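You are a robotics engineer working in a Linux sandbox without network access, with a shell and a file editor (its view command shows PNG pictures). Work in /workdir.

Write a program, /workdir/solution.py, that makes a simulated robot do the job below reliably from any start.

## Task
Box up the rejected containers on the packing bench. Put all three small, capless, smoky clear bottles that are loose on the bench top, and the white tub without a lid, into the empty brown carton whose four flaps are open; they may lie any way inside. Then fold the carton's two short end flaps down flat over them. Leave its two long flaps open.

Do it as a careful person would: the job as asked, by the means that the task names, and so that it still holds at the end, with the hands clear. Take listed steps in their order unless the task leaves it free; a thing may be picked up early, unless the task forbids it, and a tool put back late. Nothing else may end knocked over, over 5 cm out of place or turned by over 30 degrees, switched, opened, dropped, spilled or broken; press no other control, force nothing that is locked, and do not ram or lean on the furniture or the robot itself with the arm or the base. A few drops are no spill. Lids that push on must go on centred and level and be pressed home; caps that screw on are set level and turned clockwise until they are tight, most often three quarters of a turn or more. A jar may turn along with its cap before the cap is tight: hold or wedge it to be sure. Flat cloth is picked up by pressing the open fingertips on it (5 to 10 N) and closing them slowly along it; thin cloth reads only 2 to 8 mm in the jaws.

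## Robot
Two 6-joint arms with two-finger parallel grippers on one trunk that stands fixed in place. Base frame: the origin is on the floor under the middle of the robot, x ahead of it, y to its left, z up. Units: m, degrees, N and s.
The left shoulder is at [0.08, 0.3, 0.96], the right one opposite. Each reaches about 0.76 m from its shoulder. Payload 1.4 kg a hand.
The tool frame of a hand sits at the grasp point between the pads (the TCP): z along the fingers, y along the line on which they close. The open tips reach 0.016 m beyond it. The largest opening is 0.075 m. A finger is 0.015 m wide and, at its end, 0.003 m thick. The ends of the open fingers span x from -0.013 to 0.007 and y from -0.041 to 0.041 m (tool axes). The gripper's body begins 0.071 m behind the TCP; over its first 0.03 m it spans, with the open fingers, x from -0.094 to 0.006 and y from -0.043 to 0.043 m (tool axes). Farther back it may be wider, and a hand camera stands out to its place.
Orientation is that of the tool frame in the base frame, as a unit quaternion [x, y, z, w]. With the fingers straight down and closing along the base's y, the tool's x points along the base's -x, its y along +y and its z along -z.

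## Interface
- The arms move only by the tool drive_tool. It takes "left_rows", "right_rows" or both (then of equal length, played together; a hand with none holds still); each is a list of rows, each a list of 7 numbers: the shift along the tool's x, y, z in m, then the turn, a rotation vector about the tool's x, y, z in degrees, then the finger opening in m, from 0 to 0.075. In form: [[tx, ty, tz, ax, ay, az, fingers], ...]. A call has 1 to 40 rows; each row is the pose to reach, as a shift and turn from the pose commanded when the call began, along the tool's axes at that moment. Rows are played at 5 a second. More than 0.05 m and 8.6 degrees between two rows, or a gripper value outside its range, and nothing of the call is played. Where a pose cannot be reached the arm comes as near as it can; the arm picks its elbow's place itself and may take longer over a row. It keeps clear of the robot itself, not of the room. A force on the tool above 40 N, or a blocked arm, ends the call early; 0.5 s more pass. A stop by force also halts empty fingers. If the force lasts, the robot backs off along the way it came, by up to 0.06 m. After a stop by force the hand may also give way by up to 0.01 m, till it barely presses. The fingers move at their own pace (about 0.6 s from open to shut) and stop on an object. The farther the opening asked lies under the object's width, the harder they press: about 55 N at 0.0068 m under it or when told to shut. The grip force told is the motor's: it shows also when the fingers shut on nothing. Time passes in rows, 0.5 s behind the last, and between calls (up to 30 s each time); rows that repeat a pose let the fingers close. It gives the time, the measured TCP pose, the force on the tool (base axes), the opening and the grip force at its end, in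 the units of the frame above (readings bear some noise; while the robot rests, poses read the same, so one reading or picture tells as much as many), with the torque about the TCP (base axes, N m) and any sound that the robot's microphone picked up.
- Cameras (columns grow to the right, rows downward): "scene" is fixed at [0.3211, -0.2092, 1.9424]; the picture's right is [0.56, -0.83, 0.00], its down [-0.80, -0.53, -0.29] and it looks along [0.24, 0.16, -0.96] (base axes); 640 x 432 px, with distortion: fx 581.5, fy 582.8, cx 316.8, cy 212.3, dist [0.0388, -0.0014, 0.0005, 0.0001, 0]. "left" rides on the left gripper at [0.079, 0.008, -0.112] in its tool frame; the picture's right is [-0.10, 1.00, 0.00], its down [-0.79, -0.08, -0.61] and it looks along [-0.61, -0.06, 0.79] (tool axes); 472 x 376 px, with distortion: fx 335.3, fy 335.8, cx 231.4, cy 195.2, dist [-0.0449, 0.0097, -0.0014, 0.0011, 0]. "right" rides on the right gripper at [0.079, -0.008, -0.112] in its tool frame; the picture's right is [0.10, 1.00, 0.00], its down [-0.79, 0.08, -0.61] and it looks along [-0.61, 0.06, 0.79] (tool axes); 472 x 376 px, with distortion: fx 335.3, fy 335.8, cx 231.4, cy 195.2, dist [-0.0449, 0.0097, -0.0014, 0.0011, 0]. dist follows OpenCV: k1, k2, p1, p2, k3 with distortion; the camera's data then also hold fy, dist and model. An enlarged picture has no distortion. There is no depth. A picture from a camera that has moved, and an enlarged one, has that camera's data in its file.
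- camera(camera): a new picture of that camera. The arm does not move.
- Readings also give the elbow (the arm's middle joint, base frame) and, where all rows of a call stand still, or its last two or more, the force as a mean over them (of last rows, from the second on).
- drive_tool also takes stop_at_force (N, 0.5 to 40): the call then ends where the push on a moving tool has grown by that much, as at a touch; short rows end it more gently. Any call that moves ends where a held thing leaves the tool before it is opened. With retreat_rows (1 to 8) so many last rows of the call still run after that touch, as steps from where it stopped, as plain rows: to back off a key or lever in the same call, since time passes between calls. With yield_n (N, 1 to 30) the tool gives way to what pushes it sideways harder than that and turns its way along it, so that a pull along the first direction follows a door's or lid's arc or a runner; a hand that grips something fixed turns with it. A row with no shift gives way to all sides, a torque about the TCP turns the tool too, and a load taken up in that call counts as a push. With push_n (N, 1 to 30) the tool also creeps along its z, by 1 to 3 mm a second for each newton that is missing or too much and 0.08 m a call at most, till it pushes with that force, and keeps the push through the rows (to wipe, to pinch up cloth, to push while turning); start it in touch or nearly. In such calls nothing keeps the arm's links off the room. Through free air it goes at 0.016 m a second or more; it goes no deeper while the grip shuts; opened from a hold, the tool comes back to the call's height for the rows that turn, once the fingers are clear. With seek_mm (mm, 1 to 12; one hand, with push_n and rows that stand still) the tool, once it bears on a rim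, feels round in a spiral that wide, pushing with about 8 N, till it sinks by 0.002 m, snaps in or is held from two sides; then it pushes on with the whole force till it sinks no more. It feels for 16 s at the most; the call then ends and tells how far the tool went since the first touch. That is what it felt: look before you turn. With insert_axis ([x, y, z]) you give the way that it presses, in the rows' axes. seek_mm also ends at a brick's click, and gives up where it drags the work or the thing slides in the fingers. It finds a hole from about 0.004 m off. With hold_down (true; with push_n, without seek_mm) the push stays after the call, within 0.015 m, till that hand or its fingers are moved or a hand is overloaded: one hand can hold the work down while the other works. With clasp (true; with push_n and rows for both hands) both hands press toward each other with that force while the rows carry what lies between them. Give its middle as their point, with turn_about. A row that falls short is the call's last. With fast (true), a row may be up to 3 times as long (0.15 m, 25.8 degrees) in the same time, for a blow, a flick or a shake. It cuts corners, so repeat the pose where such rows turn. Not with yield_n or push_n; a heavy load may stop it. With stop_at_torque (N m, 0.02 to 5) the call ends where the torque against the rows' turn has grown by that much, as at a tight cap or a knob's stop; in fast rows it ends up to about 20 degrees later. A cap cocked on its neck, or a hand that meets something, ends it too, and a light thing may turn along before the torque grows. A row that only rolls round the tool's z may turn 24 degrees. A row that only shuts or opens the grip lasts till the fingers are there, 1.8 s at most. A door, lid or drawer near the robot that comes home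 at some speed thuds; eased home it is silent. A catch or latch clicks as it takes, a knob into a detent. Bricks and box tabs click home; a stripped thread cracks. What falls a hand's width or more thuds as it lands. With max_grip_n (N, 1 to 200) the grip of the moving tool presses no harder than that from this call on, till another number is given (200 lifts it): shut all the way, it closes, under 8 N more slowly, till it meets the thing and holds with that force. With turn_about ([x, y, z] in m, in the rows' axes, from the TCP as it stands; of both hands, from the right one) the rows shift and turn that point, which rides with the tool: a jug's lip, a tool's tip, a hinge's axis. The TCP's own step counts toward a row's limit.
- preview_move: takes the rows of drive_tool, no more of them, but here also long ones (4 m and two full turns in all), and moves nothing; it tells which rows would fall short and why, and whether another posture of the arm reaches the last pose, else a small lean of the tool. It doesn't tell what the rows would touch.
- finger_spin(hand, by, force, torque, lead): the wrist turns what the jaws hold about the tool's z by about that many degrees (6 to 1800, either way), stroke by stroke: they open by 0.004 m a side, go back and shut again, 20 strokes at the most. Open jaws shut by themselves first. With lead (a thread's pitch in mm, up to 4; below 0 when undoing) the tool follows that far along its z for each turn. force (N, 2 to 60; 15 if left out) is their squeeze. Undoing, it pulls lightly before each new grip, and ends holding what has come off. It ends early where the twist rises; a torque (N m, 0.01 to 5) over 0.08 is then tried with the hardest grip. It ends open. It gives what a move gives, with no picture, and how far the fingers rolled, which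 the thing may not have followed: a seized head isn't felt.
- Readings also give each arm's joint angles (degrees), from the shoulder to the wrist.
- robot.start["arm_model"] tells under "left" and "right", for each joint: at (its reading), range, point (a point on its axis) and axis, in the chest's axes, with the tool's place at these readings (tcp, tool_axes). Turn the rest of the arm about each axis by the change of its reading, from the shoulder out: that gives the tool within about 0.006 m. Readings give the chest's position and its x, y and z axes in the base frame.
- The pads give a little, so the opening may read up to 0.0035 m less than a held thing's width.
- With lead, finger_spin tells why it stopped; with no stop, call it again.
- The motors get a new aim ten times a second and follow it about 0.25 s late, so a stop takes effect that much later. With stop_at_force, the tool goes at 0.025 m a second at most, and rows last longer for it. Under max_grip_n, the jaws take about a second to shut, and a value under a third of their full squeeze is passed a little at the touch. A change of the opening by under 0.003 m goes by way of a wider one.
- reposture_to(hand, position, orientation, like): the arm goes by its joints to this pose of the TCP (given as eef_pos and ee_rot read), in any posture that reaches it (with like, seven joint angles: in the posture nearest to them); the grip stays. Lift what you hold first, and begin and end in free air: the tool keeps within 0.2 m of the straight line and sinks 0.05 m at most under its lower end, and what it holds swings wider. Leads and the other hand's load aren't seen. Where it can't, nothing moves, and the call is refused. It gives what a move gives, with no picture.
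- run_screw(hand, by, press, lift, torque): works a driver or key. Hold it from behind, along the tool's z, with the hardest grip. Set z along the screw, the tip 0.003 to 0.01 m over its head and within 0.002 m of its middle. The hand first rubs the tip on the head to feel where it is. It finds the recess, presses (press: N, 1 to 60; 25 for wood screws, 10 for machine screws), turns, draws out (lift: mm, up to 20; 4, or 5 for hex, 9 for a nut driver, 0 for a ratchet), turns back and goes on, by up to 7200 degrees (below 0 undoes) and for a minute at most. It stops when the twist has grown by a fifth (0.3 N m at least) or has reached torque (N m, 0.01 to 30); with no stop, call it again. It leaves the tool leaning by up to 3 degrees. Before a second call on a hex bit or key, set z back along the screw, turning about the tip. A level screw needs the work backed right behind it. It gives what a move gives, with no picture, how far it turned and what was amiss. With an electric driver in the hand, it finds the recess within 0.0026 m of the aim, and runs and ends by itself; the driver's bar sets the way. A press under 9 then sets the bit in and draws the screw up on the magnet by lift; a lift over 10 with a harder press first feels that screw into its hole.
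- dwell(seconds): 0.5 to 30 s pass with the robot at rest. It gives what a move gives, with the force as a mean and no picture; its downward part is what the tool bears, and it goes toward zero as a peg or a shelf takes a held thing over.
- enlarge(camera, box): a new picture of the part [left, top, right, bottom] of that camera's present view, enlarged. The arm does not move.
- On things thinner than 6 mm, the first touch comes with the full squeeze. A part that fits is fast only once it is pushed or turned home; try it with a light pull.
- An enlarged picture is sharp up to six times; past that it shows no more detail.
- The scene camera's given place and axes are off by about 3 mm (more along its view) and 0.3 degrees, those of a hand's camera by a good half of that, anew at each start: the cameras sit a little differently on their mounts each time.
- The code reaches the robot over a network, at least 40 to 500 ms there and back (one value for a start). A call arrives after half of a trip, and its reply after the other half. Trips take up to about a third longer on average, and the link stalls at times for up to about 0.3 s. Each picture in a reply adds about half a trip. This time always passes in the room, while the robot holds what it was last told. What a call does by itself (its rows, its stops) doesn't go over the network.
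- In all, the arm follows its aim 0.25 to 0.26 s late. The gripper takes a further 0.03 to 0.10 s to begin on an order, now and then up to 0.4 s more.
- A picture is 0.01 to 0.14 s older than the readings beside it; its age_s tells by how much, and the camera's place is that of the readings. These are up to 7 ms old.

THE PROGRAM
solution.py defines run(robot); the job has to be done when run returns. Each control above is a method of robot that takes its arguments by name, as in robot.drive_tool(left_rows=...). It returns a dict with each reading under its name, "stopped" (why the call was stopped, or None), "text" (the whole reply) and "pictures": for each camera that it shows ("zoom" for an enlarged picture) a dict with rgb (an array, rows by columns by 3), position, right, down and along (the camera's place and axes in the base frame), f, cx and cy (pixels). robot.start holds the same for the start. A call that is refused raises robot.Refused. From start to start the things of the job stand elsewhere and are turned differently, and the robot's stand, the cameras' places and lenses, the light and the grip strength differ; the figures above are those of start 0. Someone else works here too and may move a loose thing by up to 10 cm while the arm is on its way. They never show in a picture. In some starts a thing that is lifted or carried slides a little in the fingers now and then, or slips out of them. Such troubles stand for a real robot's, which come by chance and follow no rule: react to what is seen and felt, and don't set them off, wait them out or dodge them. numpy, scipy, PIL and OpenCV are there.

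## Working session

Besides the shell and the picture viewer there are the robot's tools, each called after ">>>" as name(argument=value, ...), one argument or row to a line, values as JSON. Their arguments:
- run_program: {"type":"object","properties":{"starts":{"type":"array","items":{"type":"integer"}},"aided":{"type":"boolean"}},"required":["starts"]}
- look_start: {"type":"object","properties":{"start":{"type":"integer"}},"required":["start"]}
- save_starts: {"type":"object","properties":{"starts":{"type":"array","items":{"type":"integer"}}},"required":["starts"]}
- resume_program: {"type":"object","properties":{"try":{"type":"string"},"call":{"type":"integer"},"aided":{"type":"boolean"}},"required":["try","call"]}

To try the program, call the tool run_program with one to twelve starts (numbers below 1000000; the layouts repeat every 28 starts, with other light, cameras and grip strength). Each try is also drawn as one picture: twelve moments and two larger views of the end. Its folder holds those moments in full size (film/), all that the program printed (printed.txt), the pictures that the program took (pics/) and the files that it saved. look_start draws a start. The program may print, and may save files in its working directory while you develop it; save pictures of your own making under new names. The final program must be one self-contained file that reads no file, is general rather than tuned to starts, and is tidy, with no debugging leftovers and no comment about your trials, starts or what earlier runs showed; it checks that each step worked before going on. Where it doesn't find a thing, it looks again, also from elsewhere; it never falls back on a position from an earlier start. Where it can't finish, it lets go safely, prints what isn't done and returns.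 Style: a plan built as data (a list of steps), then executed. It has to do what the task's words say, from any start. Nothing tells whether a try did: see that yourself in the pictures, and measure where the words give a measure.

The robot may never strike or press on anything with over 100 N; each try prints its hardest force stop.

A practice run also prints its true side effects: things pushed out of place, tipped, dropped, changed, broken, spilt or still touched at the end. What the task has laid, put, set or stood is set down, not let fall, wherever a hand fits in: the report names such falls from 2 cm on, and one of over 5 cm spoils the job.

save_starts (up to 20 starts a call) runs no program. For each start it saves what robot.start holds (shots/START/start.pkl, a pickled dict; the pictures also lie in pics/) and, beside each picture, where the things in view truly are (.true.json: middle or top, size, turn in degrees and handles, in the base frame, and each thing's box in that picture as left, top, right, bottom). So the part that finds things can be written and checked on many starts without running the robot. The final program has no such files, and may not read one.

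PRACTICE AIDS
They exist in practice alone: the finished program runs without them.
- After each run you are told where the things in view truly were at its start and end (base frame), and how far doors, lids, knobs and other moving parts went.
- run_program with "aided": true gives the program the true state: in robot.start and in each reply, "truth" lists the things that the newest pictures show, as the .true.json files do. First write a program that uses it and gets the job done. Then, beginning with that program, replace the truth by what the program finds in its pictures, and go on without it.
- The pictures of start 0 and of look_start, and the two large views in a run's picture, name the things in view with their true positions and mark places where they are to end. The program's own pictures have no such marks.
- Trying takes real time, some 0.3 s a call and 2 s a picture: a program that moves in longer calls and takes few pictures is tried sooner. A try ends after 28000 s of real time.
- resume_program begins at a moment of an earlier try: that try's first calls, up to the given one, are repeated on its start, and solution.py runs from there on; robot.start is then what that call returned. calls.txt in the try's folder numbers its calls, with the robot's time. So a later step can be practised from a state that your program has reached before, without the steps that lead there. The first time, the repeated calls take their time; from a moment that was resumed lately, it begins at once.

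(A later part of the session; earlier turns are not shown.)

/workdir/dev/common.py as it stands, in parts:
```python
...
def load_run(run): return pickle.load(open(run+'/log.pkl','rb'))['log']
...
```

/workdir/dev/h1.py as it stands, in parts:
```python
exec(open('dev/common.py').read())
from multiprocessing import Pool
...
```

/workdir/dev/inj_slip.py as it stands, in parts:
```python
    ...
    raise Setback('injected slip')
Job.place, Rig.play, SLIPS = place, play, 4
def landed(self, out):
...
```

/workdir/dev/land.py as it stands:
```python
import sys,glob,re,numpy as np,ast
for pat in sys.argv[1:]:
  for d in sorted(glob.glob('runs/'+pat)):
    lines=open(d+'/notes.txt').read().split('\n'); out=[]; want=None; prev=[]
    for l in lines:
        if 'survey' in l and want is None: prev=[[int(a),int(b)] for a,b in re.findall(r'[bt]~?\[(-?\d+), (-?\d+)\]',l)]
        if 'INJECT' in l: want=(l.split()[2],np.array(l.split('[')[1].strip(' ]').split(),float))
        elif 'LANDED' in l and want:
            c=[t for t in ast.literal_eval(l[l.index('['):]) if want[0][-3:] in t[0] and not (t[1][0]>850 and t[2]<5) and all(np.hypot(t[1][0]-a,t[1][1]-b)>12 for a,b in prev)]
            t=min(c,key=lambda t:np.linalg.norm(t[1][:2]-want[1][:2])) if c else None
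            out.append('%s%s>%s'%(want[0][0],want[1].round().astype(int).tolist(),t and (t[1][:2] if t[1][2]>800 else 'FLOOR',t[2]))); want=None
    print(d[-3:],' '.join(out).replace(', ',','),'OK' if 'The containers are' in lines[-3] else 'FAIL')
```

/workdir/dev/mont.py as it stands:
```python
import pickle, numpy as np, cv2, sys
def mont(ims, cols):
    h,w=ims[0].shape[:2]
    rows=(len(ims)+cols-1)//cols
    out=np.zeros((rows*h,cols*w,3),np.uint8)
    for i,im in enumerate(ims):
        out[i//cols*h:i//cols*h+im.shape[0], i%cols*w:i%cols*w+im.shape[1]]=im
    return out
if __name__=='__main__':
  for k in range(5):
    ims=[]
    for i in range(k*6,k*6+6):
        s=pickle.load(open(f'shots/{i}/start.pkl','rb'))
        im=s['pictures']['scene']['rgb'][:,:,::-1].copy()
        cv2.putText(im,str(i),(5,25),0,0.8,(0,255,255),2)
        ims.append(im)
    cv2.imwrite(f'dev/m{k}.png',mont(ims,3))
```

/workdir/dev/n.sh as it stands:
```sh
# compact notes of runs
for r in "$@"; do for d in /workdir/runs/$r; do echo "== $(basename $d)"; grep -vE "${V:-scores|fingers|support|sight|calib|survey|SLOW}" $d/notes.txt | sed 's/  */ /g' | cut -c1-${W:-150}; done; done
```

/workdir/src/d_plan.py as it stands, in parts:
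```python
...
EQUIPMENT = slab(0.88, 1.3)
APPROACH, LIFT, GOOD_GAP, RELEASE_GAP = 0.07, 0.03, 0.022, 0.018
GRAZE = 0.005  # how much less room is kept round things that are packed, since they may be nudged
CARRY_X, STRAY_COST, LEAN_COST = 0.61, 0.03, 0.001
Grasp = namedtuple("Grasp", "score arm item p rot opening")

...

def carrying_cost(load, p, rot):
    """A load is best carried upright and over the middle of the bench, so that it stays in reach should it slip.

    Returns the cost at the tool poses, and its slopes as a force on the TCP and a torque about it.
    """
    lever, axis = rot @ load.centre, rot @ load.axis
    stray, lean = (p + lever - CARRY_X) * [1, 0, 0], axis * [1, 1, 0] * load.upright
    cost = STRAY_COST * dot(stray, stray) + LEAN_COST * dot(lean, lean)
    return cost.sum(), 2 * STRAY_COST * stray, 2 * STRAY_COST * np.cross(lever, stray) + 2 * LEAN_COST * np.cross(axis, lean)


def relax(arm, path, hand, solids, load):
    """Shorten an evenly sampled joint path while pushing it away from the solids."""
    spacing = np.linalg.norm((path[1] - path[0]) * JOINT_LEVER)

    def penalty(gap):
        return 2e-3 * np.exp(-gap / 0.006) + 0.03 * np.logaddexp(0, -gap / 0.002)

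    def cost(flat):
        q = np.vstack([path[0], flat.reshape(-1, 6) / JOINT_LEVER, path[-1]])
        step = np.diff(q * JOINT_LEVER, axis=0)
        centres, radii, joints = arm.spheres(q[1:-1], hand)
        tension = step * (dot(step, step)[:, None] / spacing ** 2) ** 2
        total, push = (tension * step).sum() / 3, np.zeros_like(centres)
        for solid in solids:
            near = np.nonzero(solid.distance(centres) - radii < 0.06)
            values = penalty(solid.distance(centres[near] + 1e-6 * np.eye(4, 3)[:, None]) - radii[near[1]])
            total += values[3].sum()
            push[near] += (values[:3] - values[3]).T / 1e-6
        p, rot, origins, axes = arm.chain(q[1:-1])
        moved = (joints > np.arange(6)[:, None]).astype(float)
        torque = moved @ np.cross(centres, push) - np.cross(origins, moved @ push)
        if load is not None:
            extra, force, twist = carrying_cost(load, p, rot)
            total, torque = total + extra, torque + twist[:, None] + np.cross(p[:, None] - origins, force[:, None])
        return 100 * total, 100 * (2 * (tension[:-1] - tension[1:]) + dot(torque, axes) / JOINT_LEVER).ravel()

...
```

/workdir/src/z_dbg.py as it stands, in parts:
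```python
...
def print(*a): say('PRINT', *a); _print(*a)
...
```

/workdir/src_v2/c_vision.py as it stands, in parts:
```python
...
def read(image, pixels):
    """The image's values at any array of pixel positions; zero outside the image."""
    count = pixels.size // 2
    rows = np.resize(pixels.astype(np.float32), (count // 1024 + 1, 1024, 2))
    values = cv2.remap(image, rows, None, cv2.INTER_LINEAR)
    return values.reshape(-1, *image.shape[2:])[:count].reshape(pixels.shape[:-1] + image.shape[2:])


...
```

>>> run_program(
  starts=[140,141,142,143,144,145],
  aided=true,
)

```text
start 140: the program ran to its end; ended at 490 s after 209 calls; force stops 0; side effects: carton side2 was changed; picture: runs/040_start140/film.png
truly, at the start (base frame, m): retained sample bottle middle [0.713, -0.3, 0.862], turned 84.0 degrees; bench carton middle [0.591, -0.083, 0.871], turned -86.0 degrees; retained sample bottle middle [0.62, 0.137, 0.862], turned 33.0 degrees; cracked bottle middle [0.528, -0.4, 0.862], turned 168.0 degrees; small tub middle [0.61, 0.448, 0.869], turned 75.0 degrees; bench carton first short flap middle [0.601, -0.244, 0.968], turned to 100.0 degrees (shut 0.0, open 115.0); bench carton second short flap middle [0.581, 0.081, 0.968], turned to 103.0 degrees (shut 0.0, open 115.0); bench carton second long flap middle [0.472, -0.091, 0.972], turned to 109.0 degrees (shut 0.0, open 115.0); tool drawer middle [0.624, -0.4, 0.695], slid to 0.0 (shut 0.0, open 0.36)
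truly, at the end (base frame, m): retained sample bottle middle [0.656, -0.136, 0.848], turned 119.0 degrees; bench carton middle [0.599, -0.078, 0.871], turned -86.0 degrees; retained sample bottle middle [0.651, -0.043, 0.848], turned -119.0 degrees; cracked bottle middle [0.591, 0.002, 0.849], turned 168.0 degrees; small tub middle [0.555, -0.1, 0.856], turned 38.0 degrees; bench carton first short flap middle [0.608, -0.182, 0.92], turned to -0.0 degrees (shut 0.0, open 115.0); bench carton second short flap middle [0.591, 0.026, 0.92], turned to -0.0 degrees (shut 0.0, open 115.0); bench carton second long flap middle [0.449, -0.09, 0.942], turned to 160.0 degrees (shut 0.0, open 115.0)
truly, parts that move: bench carton first short flap turns from 0 (shut) to 115 (open) degrees: 100 at the start, -0 to 100 on the way, -0 at the end; bench carton second short flap turns from 0 (shut) to 115 (open) degrees: 103 at the start, -0 to 103.1 on the way, -0 at the end; bench carton second long flap turns from 0 (shut) to 115 (open) degrees: 109 at the start, 109 to 160 on the way, 160 at the end; tool drawer slides from 0 (shut) to 360 (open) mm: 0 at the start, 0 to 0 on the way, 0 at the end; bench carton first long flap turns from 0 (shut) to 115 (open) degrees: 106 at the start, 106 to 106.2 on the way, 106.2 at the end; scale tare button slides from 0 (shut) to 5 (open) mm: -0 at the start, -0 to -0 on the way, -0 at the end; packed carton second short flap turns from 0 (shut) to 115 (open) degrees: -0 at the start, -0 to -0 on the way, -0 at the end; packed carton first long flap turns from 0 (shut) to 115 (open) degrees: 3.7 at the start, 3.7 to 3.7 on the way, 3.7 at the end
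pack container 1 of 4: the tub is no longer where it was
pack container 1 of 4: injected slip
pack container 1 of 4: injected slip
pack container 1 of 4: the tub is no longer where it was
pack container 2 of 4: injected slip
pack container 2 of 4: injected slip
The containers are in the carton and its short flaps are down.

start 141: the program ran to its end; ended at 938 s after 428 calls; force stops 0; side effects: none; picture: runs/040_start141/film.png
truly, at the start (base frame, m): retained sample bottle middle [0.673, -0.311, 0.862], turned -89.0 degrees; bench carton middle [0.558, 0.034, 0.871], turned 90.0 degrees; retained sample bottle middle [0.595, 0.298, 0.862], turned -33.0 degrees; cracked bottle middle [0.705, -0.43, 0.862], turned 113.0 degrees; small tub middle [0.671, 0.391, 0.869], turned 38.0 degrees; bench carton first short flap middle [0.557, 0.196, 0.968], turned to 100.0 degrees (shut 0.0, open 115.0); bench carton second short flap middle [0.559, -0.13, 0.968], turned to 103.0 degrees (shut 0.0, open 115.0); bench carton first long flap middle [0.441, 0.033, 0.973], turned to 106.0 degrees (shut 0.0, open 115.0); tool drawer middle [0.624, -0.45, 0.695], slid to 0.0 (shut 0.0, open 0.36); bench carton second long flap middle [0.678, 0.035, 0.972], turned to 109.0 degrees (shut 0.0, open 115.0); packed carton first long flap middle [0.817, 0.418, 0.928], turned to 3.7 degrees (shut 0.0, open 115.0)
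truly, at the end (base frame, m): retained sample bottle middle [0.569, 0.135, 0.848], turned -21.0 degrees; bench carton middle [0.558, 0.034, 0.871], turned 90.0 degrees; retained sample bottle middle [0.557, -0.025, 0.848], turned -152.0 degrees; small tub middle [0.571, 0.051, 0.855], turned 63.0 degrees; bench carton first short flap middle [0.557, 0.196, 0.968], turned to 100.0 degrees (shut 0.0, open 115.0); bench carton second short flap middle [0.559, -0.13, 0.968], turned to 103.0 degrees (shut 0.0, open 115.0); bench carton first long flap middle [0.441, 0.033, 0.973], turned to 106.0 degrees (shut 0.0, open 115.0)
truly, parts that move: bench carton first short flap turns from 0 (shut) to 115 (open) degrees: 100 at the start, 100 to 100 on the way, 100 at the end; bench carton second short flap turns from 0 (shut) to 115 (open) degrees: 103 at the start, 103 to 103 on the way, 103 at the end; bench carton first long flap turns from 0 (shut) to 115 (open) degrees: 106 at the start, 106 to 106 on the way, 106 at the end; tool drawer slides from 0 (shut) to 360 (open) mm: 0 at the start, 0 to 0 on the way, 0 at the end; bench carton second long flap turns from 0 (shut) to 115 (open) degrees: 109 at the start, 109 to 109 on the way, 109 at the end; packed carton first long flap turns from 0 (shut) to 115 (open) degrees: 3.7 at the start, 3.7 to 3.7 on the way, 3.7 at the end; packed carton second short flap turns from 0 (shut) to 115 (open) degrees: -0 at the start, -0 to -0 on the way, -0 at the end; packed carton first short flap turns from 0 (shut) to 115 (open) degrees: -0 at the start, -0 to -0 on the way, -0 at the end
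pack container 1 of 4: injected slip
pack container 1 of 4: injected slip
pack container 1 of 4: injected slip
pack container 1 of 4: injected slip
pack container 2 of 4: a move ended early: stopped in row 8 (left hand): the held thing left the tool; the commanded pose is now the measured one
pack container 2 of 4: a move ended early: stopped in row 7 (left hand): the held thing left the tool; the commanded pose is now the measured one
pack container 4 of 4: no further container is in sight and within reach
pack container 4 of 4: no further container is in sight and within reach
pack container 4 of 4: no further container is in sight and within reach
pack container 4 of 4: no further container is in sight and within reach
pack container 4 of 4: no further container is in sight and within reach
pack container 4 of 4: no further container is in sight and within reach
Not done: pack container 4 of 4; fold the short flaps

start 142: the program ran to its end; ended at 817 s after 349 calls; force stops 0; side effects: none; picture: runs/040_start142/film.png
truly, at the start (base frame, m): retained sample bottle middle [0.599, -0.298, 0.862], turned 156.0 degrees; bench carton middle [0.6, -0.05, 0.871], turned -90.0 degrees; retained sample bottle middle [0.696, 0.215, 0.862], turned -84.0 degrees; cracked bottle middle [0.511, -0.376, 0.862], turned 103.0 degrees; small tub middle [0.628, 0.306, 0.869], turned -78.0 degrees; bench carton first short flap middle [0.6, -0.212, 0.968], turned to 100.0 degrees (shut 0.0, open 115.0); bench carton second short flap middle [0.6, 0.114, 0.968], turned to 103.0 degrees (shut 0.0, open 115.0); bench carton second long flap middle [0.48, -0.05, 0.972], turned to 109.0 degrees (shut 0.0, open 115.0); tool drawer middle [0.624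, -0.45, 0.695], slid to 0.0 (shut 0.0, open 0.36); bench carton first long flap middle [0.717, -0.05, 0.973], turned to 106.0 degrees (shut 0.0, open 115.0); packed carton first long flap middle [0.817, 0.418, 0.928], turned to 3.7 degrees (shut 0.0, open 115.0)
truly, at the end (base frame, m): retained sample bottle middle [0.648, 0.03, 0.848], turned 144.0 degrees; bench carton middle [0.602, -0.05, 0.871], turned -90.0 degrees; cracked bottle middle [0.578, -0.019, 0.848], turned 180.0 degrees; small tub middle [0.656, -0.083, 0.855], turned -152.0 degrees; bench carton first short flap middle [0.602, -0.212, 0.968], turned to 100.0 degrees (shut 0.0, open 115.0); bench carton second short flap middle [0.602, 0.114, 0.968], turned to 103.0 degrees (shut 0.0, open 115.0); bench carton second long flap middle [0.482, -0.05, 0.972], turned to 109.3 degrees (shut 0.0, open 115.0)
truly, parts that move: bench carton first short flap turns from 0 (shut) to 115 (open) degrees: 100 at the start, 100 to 100 on the way, 100 at the end; bench carton second short flap turns from 0 (shut) to 115 (open) degrees: 103 at the start, 103 to 103 on the way, 103 at the end; bench carton second long flap turns from 0 (shut) to 115 (open) degrees: 109 at the start, 109 to 109.3 on the way, 109.3 at the end; tool drawer slides from 0 (shut) to 360 (open) mm: 0 at the start, 0 to 0 on the way, 0 at the end; bench carton first long flap turns from 0 (shut) to 115 (open) degrees: 106 at the start, 106 to 106.1 on the way, 106.1 at the end; packed carton first long flap turns from 0 (shut) to 115 (open) degrees: 3.7 at the start, 3.7 to 3.7 on the way, 3.7 at the end; packed carton second short flap turns from 0 (shut) to 115 (open) degrees: -0 at the start, -0 to -0 on the way, -0 at the end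; packed carton second long flap turns from 0 (shut) to 115 (open) degrees: 6.7 at the start, 6.7 to 6.7 on the way, 6.7 at the end
pack container 1 of 4: injected slip
pack container 2 of 4: injected slip
pack container 2 of 4: injected slip
pack container 2 of 4: injected slip
pack container 4 of 4: no further container is in sight and within reach
pack container 4 of 4: no further container is in sight and within reach
pack container 4 of 4: no further container is in sight and within reach
pack container 4 of 4: no further container is in sight and within reach
pack container 4 of 4: no further container is in sight and within reach
pack container 4 of 4: no further container is in sight and within reach
Not done: pack container 4 of 4; fold the short flaps

start 143: the program ran to its end; ended at 432 s after 183 calls; force stops 0; side effects: none; picture: runs/040_start143/film.png
truly, at the start (base frame, m): retained sample bottle middle [0.57, -0.156, 0.862], turned -70.0 degrees; bench carton middle [0.573, 0.082, 0.871], turned -90.0 degrees; retained sample bottle middle [0.52, 0.394, 0.862], turned 11.0 degrees; cracked bottle middle [0.507, -0.414, 0.862], turned 165.0 degrees; small tub middle [0.662, 0.384, 0.869], turned -108.0 degrees; bench carton first short flap middle [0.574, -0.08, 0.968], turned to 100.0 degrees (shut 0.0, open 115.0); bench carton second short flap middle [0.572, 0.246, 0.968], turned to 103.0 degrees (shut 0.0, open 115.0); bench carton second long flap middle [0.453, 0.081, 0.972], turned to 109.0 degrees (shut 0.0, open 115.0); tool drawer middle [0.624, -0.35, 0.695], slid to 0.0 (shut 0.0, open 0.36)
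truly, at the end (base frame, m): retained sample bottle middle [0.625, -0.015, 0.868], turned -95.0 degrees; bench carton middle [0.573, 0.082, 0.871], turned -90.0 degrees; retained sample bottle middle [0.568, 0.031, 0.848], turned 4.0 degrees; cracked bottle middle [0.546, 0.128, 0.848], turned -3.0 degrees; small tub middle [0.63, 0.072, 0.856], turned -156.0 degrees; bench carton first short flap middle [0.574, -0.022, 0.92], turned to -0.0 degrees (shut 0.0, open 115.0); bench carton second short flap middle [0.573, 0.186, 0.92], turned to -0.0 degrees (shut 0.0, open 115.0); bench carton second long flap middle [0.453, 0.081, 0.972], turned to 109.1 degrees (shut 0.0, open 115.0)
truly, parts that move: bench carton first short flap turns from 0 (shut) to 115 (open) degrees: 100 at the start, -0 to 100 on the way, -0 at the end; bench carton second short flap turns from 0 (shut) to 115 (open) degrees: 103 at the start, -0 to 103 on the way, -0 at the end; bench carton second long flap turns from 0 (shut) to 115 (open) degrees: 109 at the start, 109 to 109.1 on the way, 109.1 at the end; tool drawer slides from 0 (shut) to 360 (open) mm: 0 at the start, 0 to 0 on the way, 0 at the end; bench carton first long flap turns from 0 (shut) to 115 (open) degrees: 106 at the start, 106 to 106.1 on the way, 106.1 at the end; packed carton first long flap turns from 0 (shut) to 115 (open) degrees: 3.7 at the start, 3.7 to 3.7 on the way, 3.7 at the end; packed carton second short flap turns from 0 (shut) to 115 (open) degrees: -0 at the start, -0 to -0 on the way, -0 at the end; scale tare button slides from 0 (shut) to 5 (open) mm: -0 at the start, -0 to -0 on the way, -0 at the end
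pack container 1 of 4: injected slip
pack container 1 of 4: injected slip
pack container 1 of 4: injected slip
pack container 1 of 4: injected slip
The containers are in the carton and its short flaps are down.

start 144: the program ran to its end; ended at 806 s after 316 calls; force stops 0; side effects: retain was dropped, not set down; spare tub was dropped, not set down; picture: runs/040_start144/film.png
truly, at the start (base frame, m): retained sample bottle middle [0.71, -0.247, 0.862], turned -91.0 degrees; bench carton middle [0.632, -0.008, 0.871], turned -87.0 degrees; retained sample bottle middle [0.634, 0.294, 0.862], turned -96.0 degrees; cracked bottle middle [0.555, -0.377, 0.862], turned 142.0 degrees; small tub middle [0.655, 0.421, 0.869], turned 158.0 degrees; bench carton first short flap middle [0.64, -0.17, 0.968], turned to 100.0 degrees (shut 0.0, open 115.0); bench carton second short flap middle [0.623, 0.156, 0.968], turned to 103.0 degrees (shut 0.0, open 115.0); bench carton second long flap middle [0.512, -0.014, 0.972], turned to 109.0 degrees (shut 0.0, open 115.0); tool drawer middle [0.674, -0.4, 0.695], slid to 0.0 (shut 0.0, open 0.36)
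truly, at the end (base frame, m): retained sample bottle middle [0.63, -0.34, 0.842], turned 82.0 degrees; bench carton middle [0.632, -0.008, 0.871], turned -87.0 degrees; cracked bottle middle [0.637, -0.01, 0.848], turned -32.0 degrees; bench carton first short flap middle [0.64, -0.17, 0.968], turned to 100.0 degrees (shut 0.0, open 115.0); bench carton second short flap middle [0.623, 0.156, 0.968], turned to 103.0 degrees (shut 0.0, open 115.0)
truly, parts that move: bench carton first short flap turns from 0 (shut) to 115 (open) degrees: 100 at the start, 100 to 100 on the way, 100 at the end; bench carton second short flap turns from 0 (shut) to 115 (open) degrees: 103 at the start, 103 to 103 on the way, 103 at the end; bench carton second long flap turns from 0 (shut) to 115 (open) degrees: 109 at the start, 109 to 109 on the way, 109 at the end; tool drawer slides from 0 (shut) to 360 (open) mm: 0 at the start, 0 to 0 on the way, 0 at the end; bench carton first long flap turns from 0 (shut) to 115 (open) degrees: 106 at the start, 106 to 106 on the way, 106 at the end; scale tare button slides from 0 (shut) to 5 (open) mm: -0 at the start, -0 to -0 on the way, -0 at the end; packed carton first long flap turns from 0 (shut) to 115 (open) degrees: 3.7 at the start, 3.7 to 3.7 on the way, 3.7 at the end; packed carton second short flap turns from 0 (shut) to 115 (open) degrees: -0 at the start, -0 to -0 on the way, -0 at the end
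pack container 1 of 4: injected slip
pack container 1 of 4: injected slip
pack container 1 of 4: injected slip
pack container 2 of 4: the bottle is no longer where it was
pack container 2 of 4: the bottle is no longer where it was
pack container 2 of 4: the tub is no longer where it was
pack container 2 of 4: the tub is no longer where it was
pack container 2 of 4: injected slip
pack container 2 of 4: the tub is not in the right hand
Not done: pack container 2 of 4; pack container 3 of 4; pack container 4 of 4; fold the short flaps

start 145: the program ran to its end; ended at 552 s after 217 calls; force stops 0; side effects: none; picture: runs/040_start145/film.png
truly, at the start (base frame, m): retained sample bottle middle [0.699, -0.254, 0.862], turned -3.0 degrees; bench carton middle [0.6, 0.0, 0.871], turned -90.0 degrees; retained sample bottle middle [0.509, 0.331, 0.862], turned -33.0 degrees; cracked bottle middle [0.647, -0.408, 0.862], turned -56.0 degrees; small tub middle [0.696, 0.387, 0.869], turned 178.0 degrees; bench carton first short flap middle [0.6, -0.162, 0.968], turned to 100.0 degrees (shut 0.0, open 115.0); bench carton second short flap middle [0.6, 0.164, 0.968], turned to 103.0 degrees (shut 0.0, open 115.0); tool drawer middle [0.624, -0.4, 0.695], slid to 0.0 (shut 0.0, open 0.36); bench carton second long flap middle [0.48, 0.0, 0.972], turned to 109.0 degrees (shut 0.0, open 115.0); bench carton first long flap middle [0.717, 0.0, 0.973], turned to 106.0 degrees (shut 0.0, open 115.0)
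truly, at the end (base frame, m): retained sample bottle middle [0.593, 0.045, 0.848], turned 162.0 degrees; bench carton middle [0.6, 0.0, 0.871], turned -90.0 degrees; retained sample bottle middle [0.586, -0.054, 0.848], turned 12.0 degrees; cracked bottle middle [0.647, 0.062, 0.868], turned 13.0 degrees; small tub middle [0.661, -0.019, 0.855], turned -169.0 degrees; bench carton first short flap middle [0.6, -0.104, 0.92], turned to -0.0 degrees (shut 0.0, open 115.0); bench carton second short flap middle [0.6, 0.104, 0.92], turned to -0.0 degrees (shut 0.0, open 115.0); bench carton second long flap middle [0.48, 0.0, 0.972], turned to 109.2 degrees (shut 0.0, open 115.0)
truly, parts that move: bench carton first short flap turns from 0 (shut) to 115 (open) degrees: 100 at the start, -0 to 100 on the way, -0 at the end; bench carton second short flap turns from 0 (shut) to 115 (open) degrees: 103 at the start, -0 to 103 on the way, -0 at the end; tool drawer slides from 0 (shut) to 360 (open) mm: 0 at the start, 0 to 0 on the way, 0 at the end; bench carton second long flap turns from 0 (shut) to 115 (open) degrees: 109 at the start, 109 to 109.2 on the way, 109.2 at the end; bench carton first long flap turns from 0 (shut) to 115 (open) degrees: 106 at the start, 106 to 106.1 on the way, 106.1 at the end; scale tare button slides from 0 (shut) to 5 (open) mm: -0 at the start, -0 to -0 on the way, -0 at the end; packed carton first long flap turns from 0 (shut) to 115 (open) degrees: 3.7 at the start, 3.7 to 3.7 on the way, 3.7 at the end; packed carton second short flap turns from 0 (shut) to 115 (open) degrees: -0 at the start, -0 to -0 on the way, -0 at the end
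pack container 1 of 4: the bottle is no longer where it was
pack container 1 of 4: injected slip
pack container 1 of 4: injected slip
pack container 1 of 4: injected slip
pack container 1 of 4: injected slip
pack container 3 of 4: a move ended early: stopped in row 7 (left hand): the held thing left the tool; the commanded pose is now the measured one
The containers are in the carton and its short flaps are down.
```

```bash
cd /workdir && cp dev/solution_v2.py solution.py; python3 dev/land.py '040_*'
```

```text
140 b[601,-358,979]>([670,-338],90) t[609,293,967]>([660,334],89) b[622,168,989]>([539,118],90) b[673,-317,958]>([661,-266],90) OK
141 b[611,298,980]>([636,288],90) b[636,-247,964]>([581,-323],90) b[630,-196,1088]>('FLOOR',90) t[633,362,964]>([617,450],89) FAIL
142 t[618,199,1077]>([534,269],89) b[605,-317,1012]>([705,-382],90) b[636,202,1021]>('FLOOR',90) b[616,-271,1080]>([588,-404],90) FAIL
143 b[605,325,1048]>([675,320],90) b[617,-198,1028]>([606,-245],0) b[614,-170,1044]>([538,-193],89) t[626,274,1104]>([493,486],89) OK
144 b[624,181,1106]>('FLOOR',90) b[614,-292,1016]>([646,-399],90) t[629,271,1036]>('FLOOR',89) b[682,-235,1066]>([630,-340],90) FAIL
145 b[606,271,1007]>([628,254],90) b[639,-216,1086]>([503,-246],90) b[619,-253,1052]>([611,-301],0) t[639,284,1021]>([533,324],89) OK
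```

```bash
cd /workdir; V='scores|support|calib|SLOW|LANDED|survey|fingers 0.0 0.0|carton now' W=130 sh dev/n.sh 040_start140; V='scores|support|calib|SLOW|LANDED|survey|sight|carton now' W=110 sh dev/n.sh 040_start141 | sed -n '18,36p'; V='scores|support|calib|SLOW|LANDED|survey|carton now' W=110 sh dev/n.sh 040_start144 | tail -22
```

```text
== 040_start140
 50.0 grasp left t[610, 448]e[0, 0, -1] 15/58 score -0
 57.1 PRINT pack container 1 of 4: the tub is no longer where it was
 64.0 grasp right b[527, -399]e[-1, 1, 0] -10/58 score -0
 70.2 sight [ 0.2 -0.9 0.9] 0.58
 72.8 sight [ 0.1 -0. 0.6] 0.65
 86.0 INJECT bottle row 4 of 17 [ 600.8 -357.8 979. ]
 91.4 PRINT pack container 1 of 4: injected slip
 98.8 grasp left t[561, 375]e[1, 0, -1] 10/58 score -0
 105.3 sight [-0.5 1.4 -0.8] 0.47
 107.8 sight [ 1.7 3.2 -0. ] 0.60
 120.2 INJECT tub row 4 of 20 [608.8 292.9 966.8]
 125.4 PRINT pack container 1 of 4: injected slip
 132.9 grasp left t~[660, 335]e[0, 1, 1] tilt89 0/35 score -1
 140.9 sight [-2.5 0.1 -3.8] 0.38
 144.0 PRINT pack container 1 of 4: the tub is no longer where it was
 152.1 grasp left t~[660, 335]e[0, 1, 1] tilt89 0/60 score -1
 159.9 sight [-2.1 0.1 -0.3] 0.33
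 162.5 sight [ 2.4 8. -1.6] 0.33
 187.7 fingers 0.075 0.0745
 187.7 released at [-15.5 -6.3 866.7] tilt 101 -62/49
 200.0 grasp left b[622, 142]e[2, 5, 0] -65/58 score -2
 208.6 sight [-5.3 -5.2 1.9] 0.60
 211.8 sight [ 0.7 -1.8 -0.6] 0.66
 224.8 INJECT bottle row 3 of 15 [622.5 167.9 988.6]
 230.2 PRINT pack container 2 of 4: injected slip
 249.3 grasp right b[712, -300]e[-2, -1, 0] 45/70 score -5
 255.1 sight [-1.4 1.6 1.8] 0.50
 257.5 sight [-3.4 -2.5 -1.8] 0.56
 266.5 path gap 3
 272.0 INJECT bottle row 2 of 16 [ 672.8 -316.8 958.1]
 277.6 PRINT pack container 2 of 4: injected slip
 296.0 grasp left b~[535, 118]e[-4, 0, 1] tilt90 -80/55 score -15
 301.6 sight [-0.2 3.7 1.6] 0.60
 304.3 sight [-0. 0.2 -1.5] 0.59
 328.8 fingers 0.063 0.0634
 328.8 released at [ 43.5 29.5 870.2] tilt 79 -36/51
 340.8 grasp right b~[668, -339]e[-2, -1, 1] tilt90 -10/40 score -88
 348.9 sight [ 2.2 3.4 -0.9] 0.54
 351.4 sight [ 1.1 -1.6 -2.2] 0.50
 359.9 path gap 5
 379.3 fingers 0.065 0.0648
 379.3 released at [ -1.7 89.8 860.7] tilt 86 67/43
 389.7 grasp right b~[661, -270]e[0, -4, 1] tilt90 20/55 score -136
 389.7 path gap -3
 397.6 sight [-6.1 1.4 3.6] 0.55
 400.4 sight [-10.6 -0.1 0.2] 0.59
 409.7 path gap -3
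 427.0 track right [-3.7 -0.1 11.9] [ 0.2 -1.2 -0.5 1.9 -0.3 -0.2]
 430.1 fingers 0.063 0.0626
 430.1 released at [ 41.3 -74.9 874.1] tilt 77 9/34
 490.2 flap angle 1
 490.2 flap angle -1
 490.2 PRINT The containers are in the carton and its short flaps are down.
 490.2 dwells 9 flaps [('first short flap', -0.0), ('second short flap', -0.0), ('second long flap', 160.0), ('first long flap', 1
 158.6 PRINT pack container 1 of 4: injected slip
 209.2 grasp left t[673, 390]e[2, -1, -1] 10/58 score -0
 220.5 fingers 0.0 0.0602
 229.2 INJECT tub row 3 of 18 [633.2 362.3 964.3]
 234.4 fingers 0.0 0.0
 234.4 PRINT pack container 1 of 4: injected slip
 285.7 grasp right b~[583, -322]e[2, 1, 1] tilt90 -20/20 score -1
 298.8 fingers 0.0 0.0458
 317.1 fingers 0.064 0.0638
 317.1 released at [ -1.3 89.4 872.4] tilt 117 58/48
 371.7 grasp left b~[636, 283]e[0, -5, 1] tilt90 0/30 score -3
 385.0 fingers 0.0 0.047
 388.1 STOP drive_tool stopped in row 8 (left hand): the held thing left the tool; the commanded pose is now t
 388.9 PRINT pack container 2 of 4: a move ended early: stopped in row 8 (left hand): the held thing left the 
 439.5 grasp left b~[626, 283]e[1, -3, 1] tilt90 0/30 score -3
 452.5 fingers 0.0 0.0466
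 455.4 STOP drive_tool stopped in row 7 (left hand): the held thing left the tool; the commanded pose is now t
 456.2 PRINT pack container 2 of 4: a move ended early: stopped in row 7 (left hand): the held thing left the 
 507.2 grasp left b~[625, 280]e[1, -3, 1] tilt90 -10/50 score -3
 489.3 grasp right b[783, -243]e[-2, -4, 0] 20/74 score -6
 495.5 sight [-1.2 -2.1 1. ] 0.43
 499.0 PRINT pack container 2 of 4: the bottle is no longer where it was
 562.2 grasp right t~[520, -393] 10/10 score -0
 566.7 PRINT pack container 2 of 4: the tub is no longer where it was
 625.8 grasp right t~[515, -353] 10/10 score -1
 630.1 PRINT pack container 2 of 4: the tub is no longer where it was
 692.6 grasp right b[783, -243]e[-2, -4, 0] 10/70 score -14
 699.0 sight [ 2.2 -1. -0.5] 0.40
 702.2 sight [-1.6 -1. 3.1] 0.40
 708.7 fingers 0.0 0.0333
 718.4 STOP drive_tool None ['heard: thud']
 719.4 INJECT bottle row 9 of 17 [ 681.7 -235.3 1065.9]
 724.7 fingers 0.0 0.0
 724.7 PRINT pack container 2 of 4: injected slip
 783.7 grasp right t~[519, -391] 10/35 score -0
 787.9 sight [-10.3 2.7 18.3] 0.25
 791.3 sight [-3.6 1. 2.4] 0.28
 799.9 fingers 0.0 0.0
 799.9 PRINT pack container 2 of 4: the tub is not in the right hand
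 806.4 PRINT Not done: pack container 2 of 4; pack container 3 of 4; pack container 4 of 4; fold the short fla
 806.4 dwells 4 flaps [('first short flap', 100.0), ('second short flap', 103.0), ('second long flap', 109.0)]
```

```bash
cd /workdir && python3 - <<'E'
exec(open('dev/common.py').read())
last=None
for e in load_run('runs/040_start140'):
    a=[(t['now']) for t in e['truth'] or [] if t['name']=='bench carton second long flap']
    c=[t['centre'][:2] for t in e['truth'] or [] if t['name']=='bench carton']
    if a and c and (a,c)!=last and (last is None or abs(a[0]-last[0][0])>0.5 or np.abs(np.subtract(c,last[1])).max()>0.001): print(round(e['t']),e['cam'],a,c,e['carton']); last=(a,c)
E
grep -E "survey|carton now" runs/040_start140/notes.txt | tail -7 | sed 's/  */ /g' | cut -c1-220
```

```text
5 scene [109.0] [[0.591, -0.083]] None
400 right [109.1] [[0.592, -0.082]] [  0.59  -0.08   3.44 102.55  99.96 109.33 104.13]
416 scene [109.1] [[0.593, -0.075]] [  0.59  -0.08   3.44 102.55  99.96 109.33 104.13]
440 scene [159.7] [[0.599, -0.078]] [  0.59  -0.08   3.66 102.59  91.14 108.64 105.81]
 249.3 survey carton [589.7 -83.8] 3.4 e [-1.3 -0.8] loose b[712, -300]e[-2, -1, 0] b~[668, -339]e[-2, -1, 1] tilt90 b~[535, 118]e[-4, 0, 1] tilt90 packed t~[568, -86]e[-3, 0, 1] tilt89
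 296.0 survey carton [589.7 -83.8] 3.4 e [-1.3 -0.8] loose b~[668, -339]e[-2, -1, 1] tilt90 b~[661, -269]e[0, -3, 1] tilt90 b~[535, 118]e[-4, 0, 1] tilt90 packed t~[568, -86]e[-3, 0, 1] tilt89
 340.8 survey carton [589.7 -83.8] 3.4 e [-1.3 -0.8] loose b~[668, -339]e[-2, -1, 1] tilt90 b~[660, -269]e[-1, -3, 1] tilt90 packed b~[642, -47]e[-1, 2, 0] tilt90 t~[568, -86]e[-3, 0, 1] tilt89
 389.7 survey carton [589.7 -83.8] 3.4 e [-1.3 -0.8] loose b~[661, -270]e[0, -4, 1] tilt90 packed b~[581, -3]e[-3, -1, 0] tilt89 b~[643, -47]e[0, 3, 0] tilt90 t~[547, -103]e[-2, 0, 1] tilt89
 415.9 carton now [591.2 -76.3 3.7 102.6 91.1 108.6 105.8]
 440.2 carton now [572.9 -79.6 4.2 101.9 91.7 122.7 121.9]
 440.2 survey carton [572.9 -79.6] 4.2 e [-26.1 -1.6] loose packed b~[587, 0]e[-4, -2, 0] tilt89 b~[651, -137]e[-4, -1, 1] tilt90 b~[650, -37]e[0, 6, 1] tilt90 t~[553, -99]e[-2, 1, 1] tilt89
```

```bash
cd /workdir && python3 - <<'E'
p='src/d_plan.py'; s=open(p).read()
a=s.index('def carrying_cost'); b=s.index('def relax')
s=s[:a]+'''def carrying_cost(load, p, rot):
    """A load is best carried upright and over the middle of the bench, where it can be picked up again if it slips.

    Returns the cost of the tool poses, and its slopes as a force on the TCP and a torque about it.
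    """
    lever, axis = rot @ load.centre, rot @ load.axis
    stray, lean = (p + lever - CARRY_X) * [1, 0, 0], axis * [1, 1, 0] * load.upright
    force, pull = 0.06 * stray, 0.002 * lean
    return (force * stray + pull * lean).sum() / 2, force, np.cross(lever, force) + np.cross(axis, pull)


'''+s[b:]
def sub(a,b):
    global s
    assert s.count(a)==1,a
    s=s.replace(a,b)
sub('CARRY_X, STRAY_COST, LEAN_COST = 0.61, 0.03, 0.001\n','')
sub('APPROACH, LIFT, GOOD_GAP, RELEASE_GAP = 0.07, 0.03, 0.022, 0.018','APPROACH, LIFT, GOOD_GAP, RELEASE_GAP, CARRY_X = 0.07, 0.03, 0.022, 0.018, 0.64')
sub('''            total, torque = total + extra, torque + twist[:, None] + np.cross(p[:, None] - origins, force[:, None])
''','''            total += extra
            torque += twist[:, None] + np.cross(p[:, None] - origins, force[:, None])
''')
open(p,'w').write(s)
E
export OMP_NUM_THREADS=1 OPENBLAS_NUM_THREADS=1; python3 dev/h2.py; sed -i 's/place, play, 4/place, play, 2/' dev/inj_slip.py; sh dev/build.sh dbg dev/inj_slip.py
```

```text
xmean    [0.607 0.618 0.642 0.667 0.707]
xbulge   [0.    0.    0.023 0.125 0.143]
xmin     [0.503 0.519 0.624 0.645 0.662]
tilt     [2.226 2.512 3.556 5.638 8.701]
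zmax     [1.101 1.103 1.104 1.11  1.114]
gap      [0.009 0.011 0.021 0.029 0.03 ]
gaploss  [-0.003  0.     0.     0.     0.   ]
gapout   [0.015 0.029 0.029 0.031 0.031]
L        [0.552 0.596 0.718 0.912 1.046]
Lout     [0.292 0.316 0.432 0.625 0.764]
time     [0.371 0.451 0.525 0.576 0.6  ]
limit    [ 6.099  9.357 11.11  21.977 37.069]
1274
```

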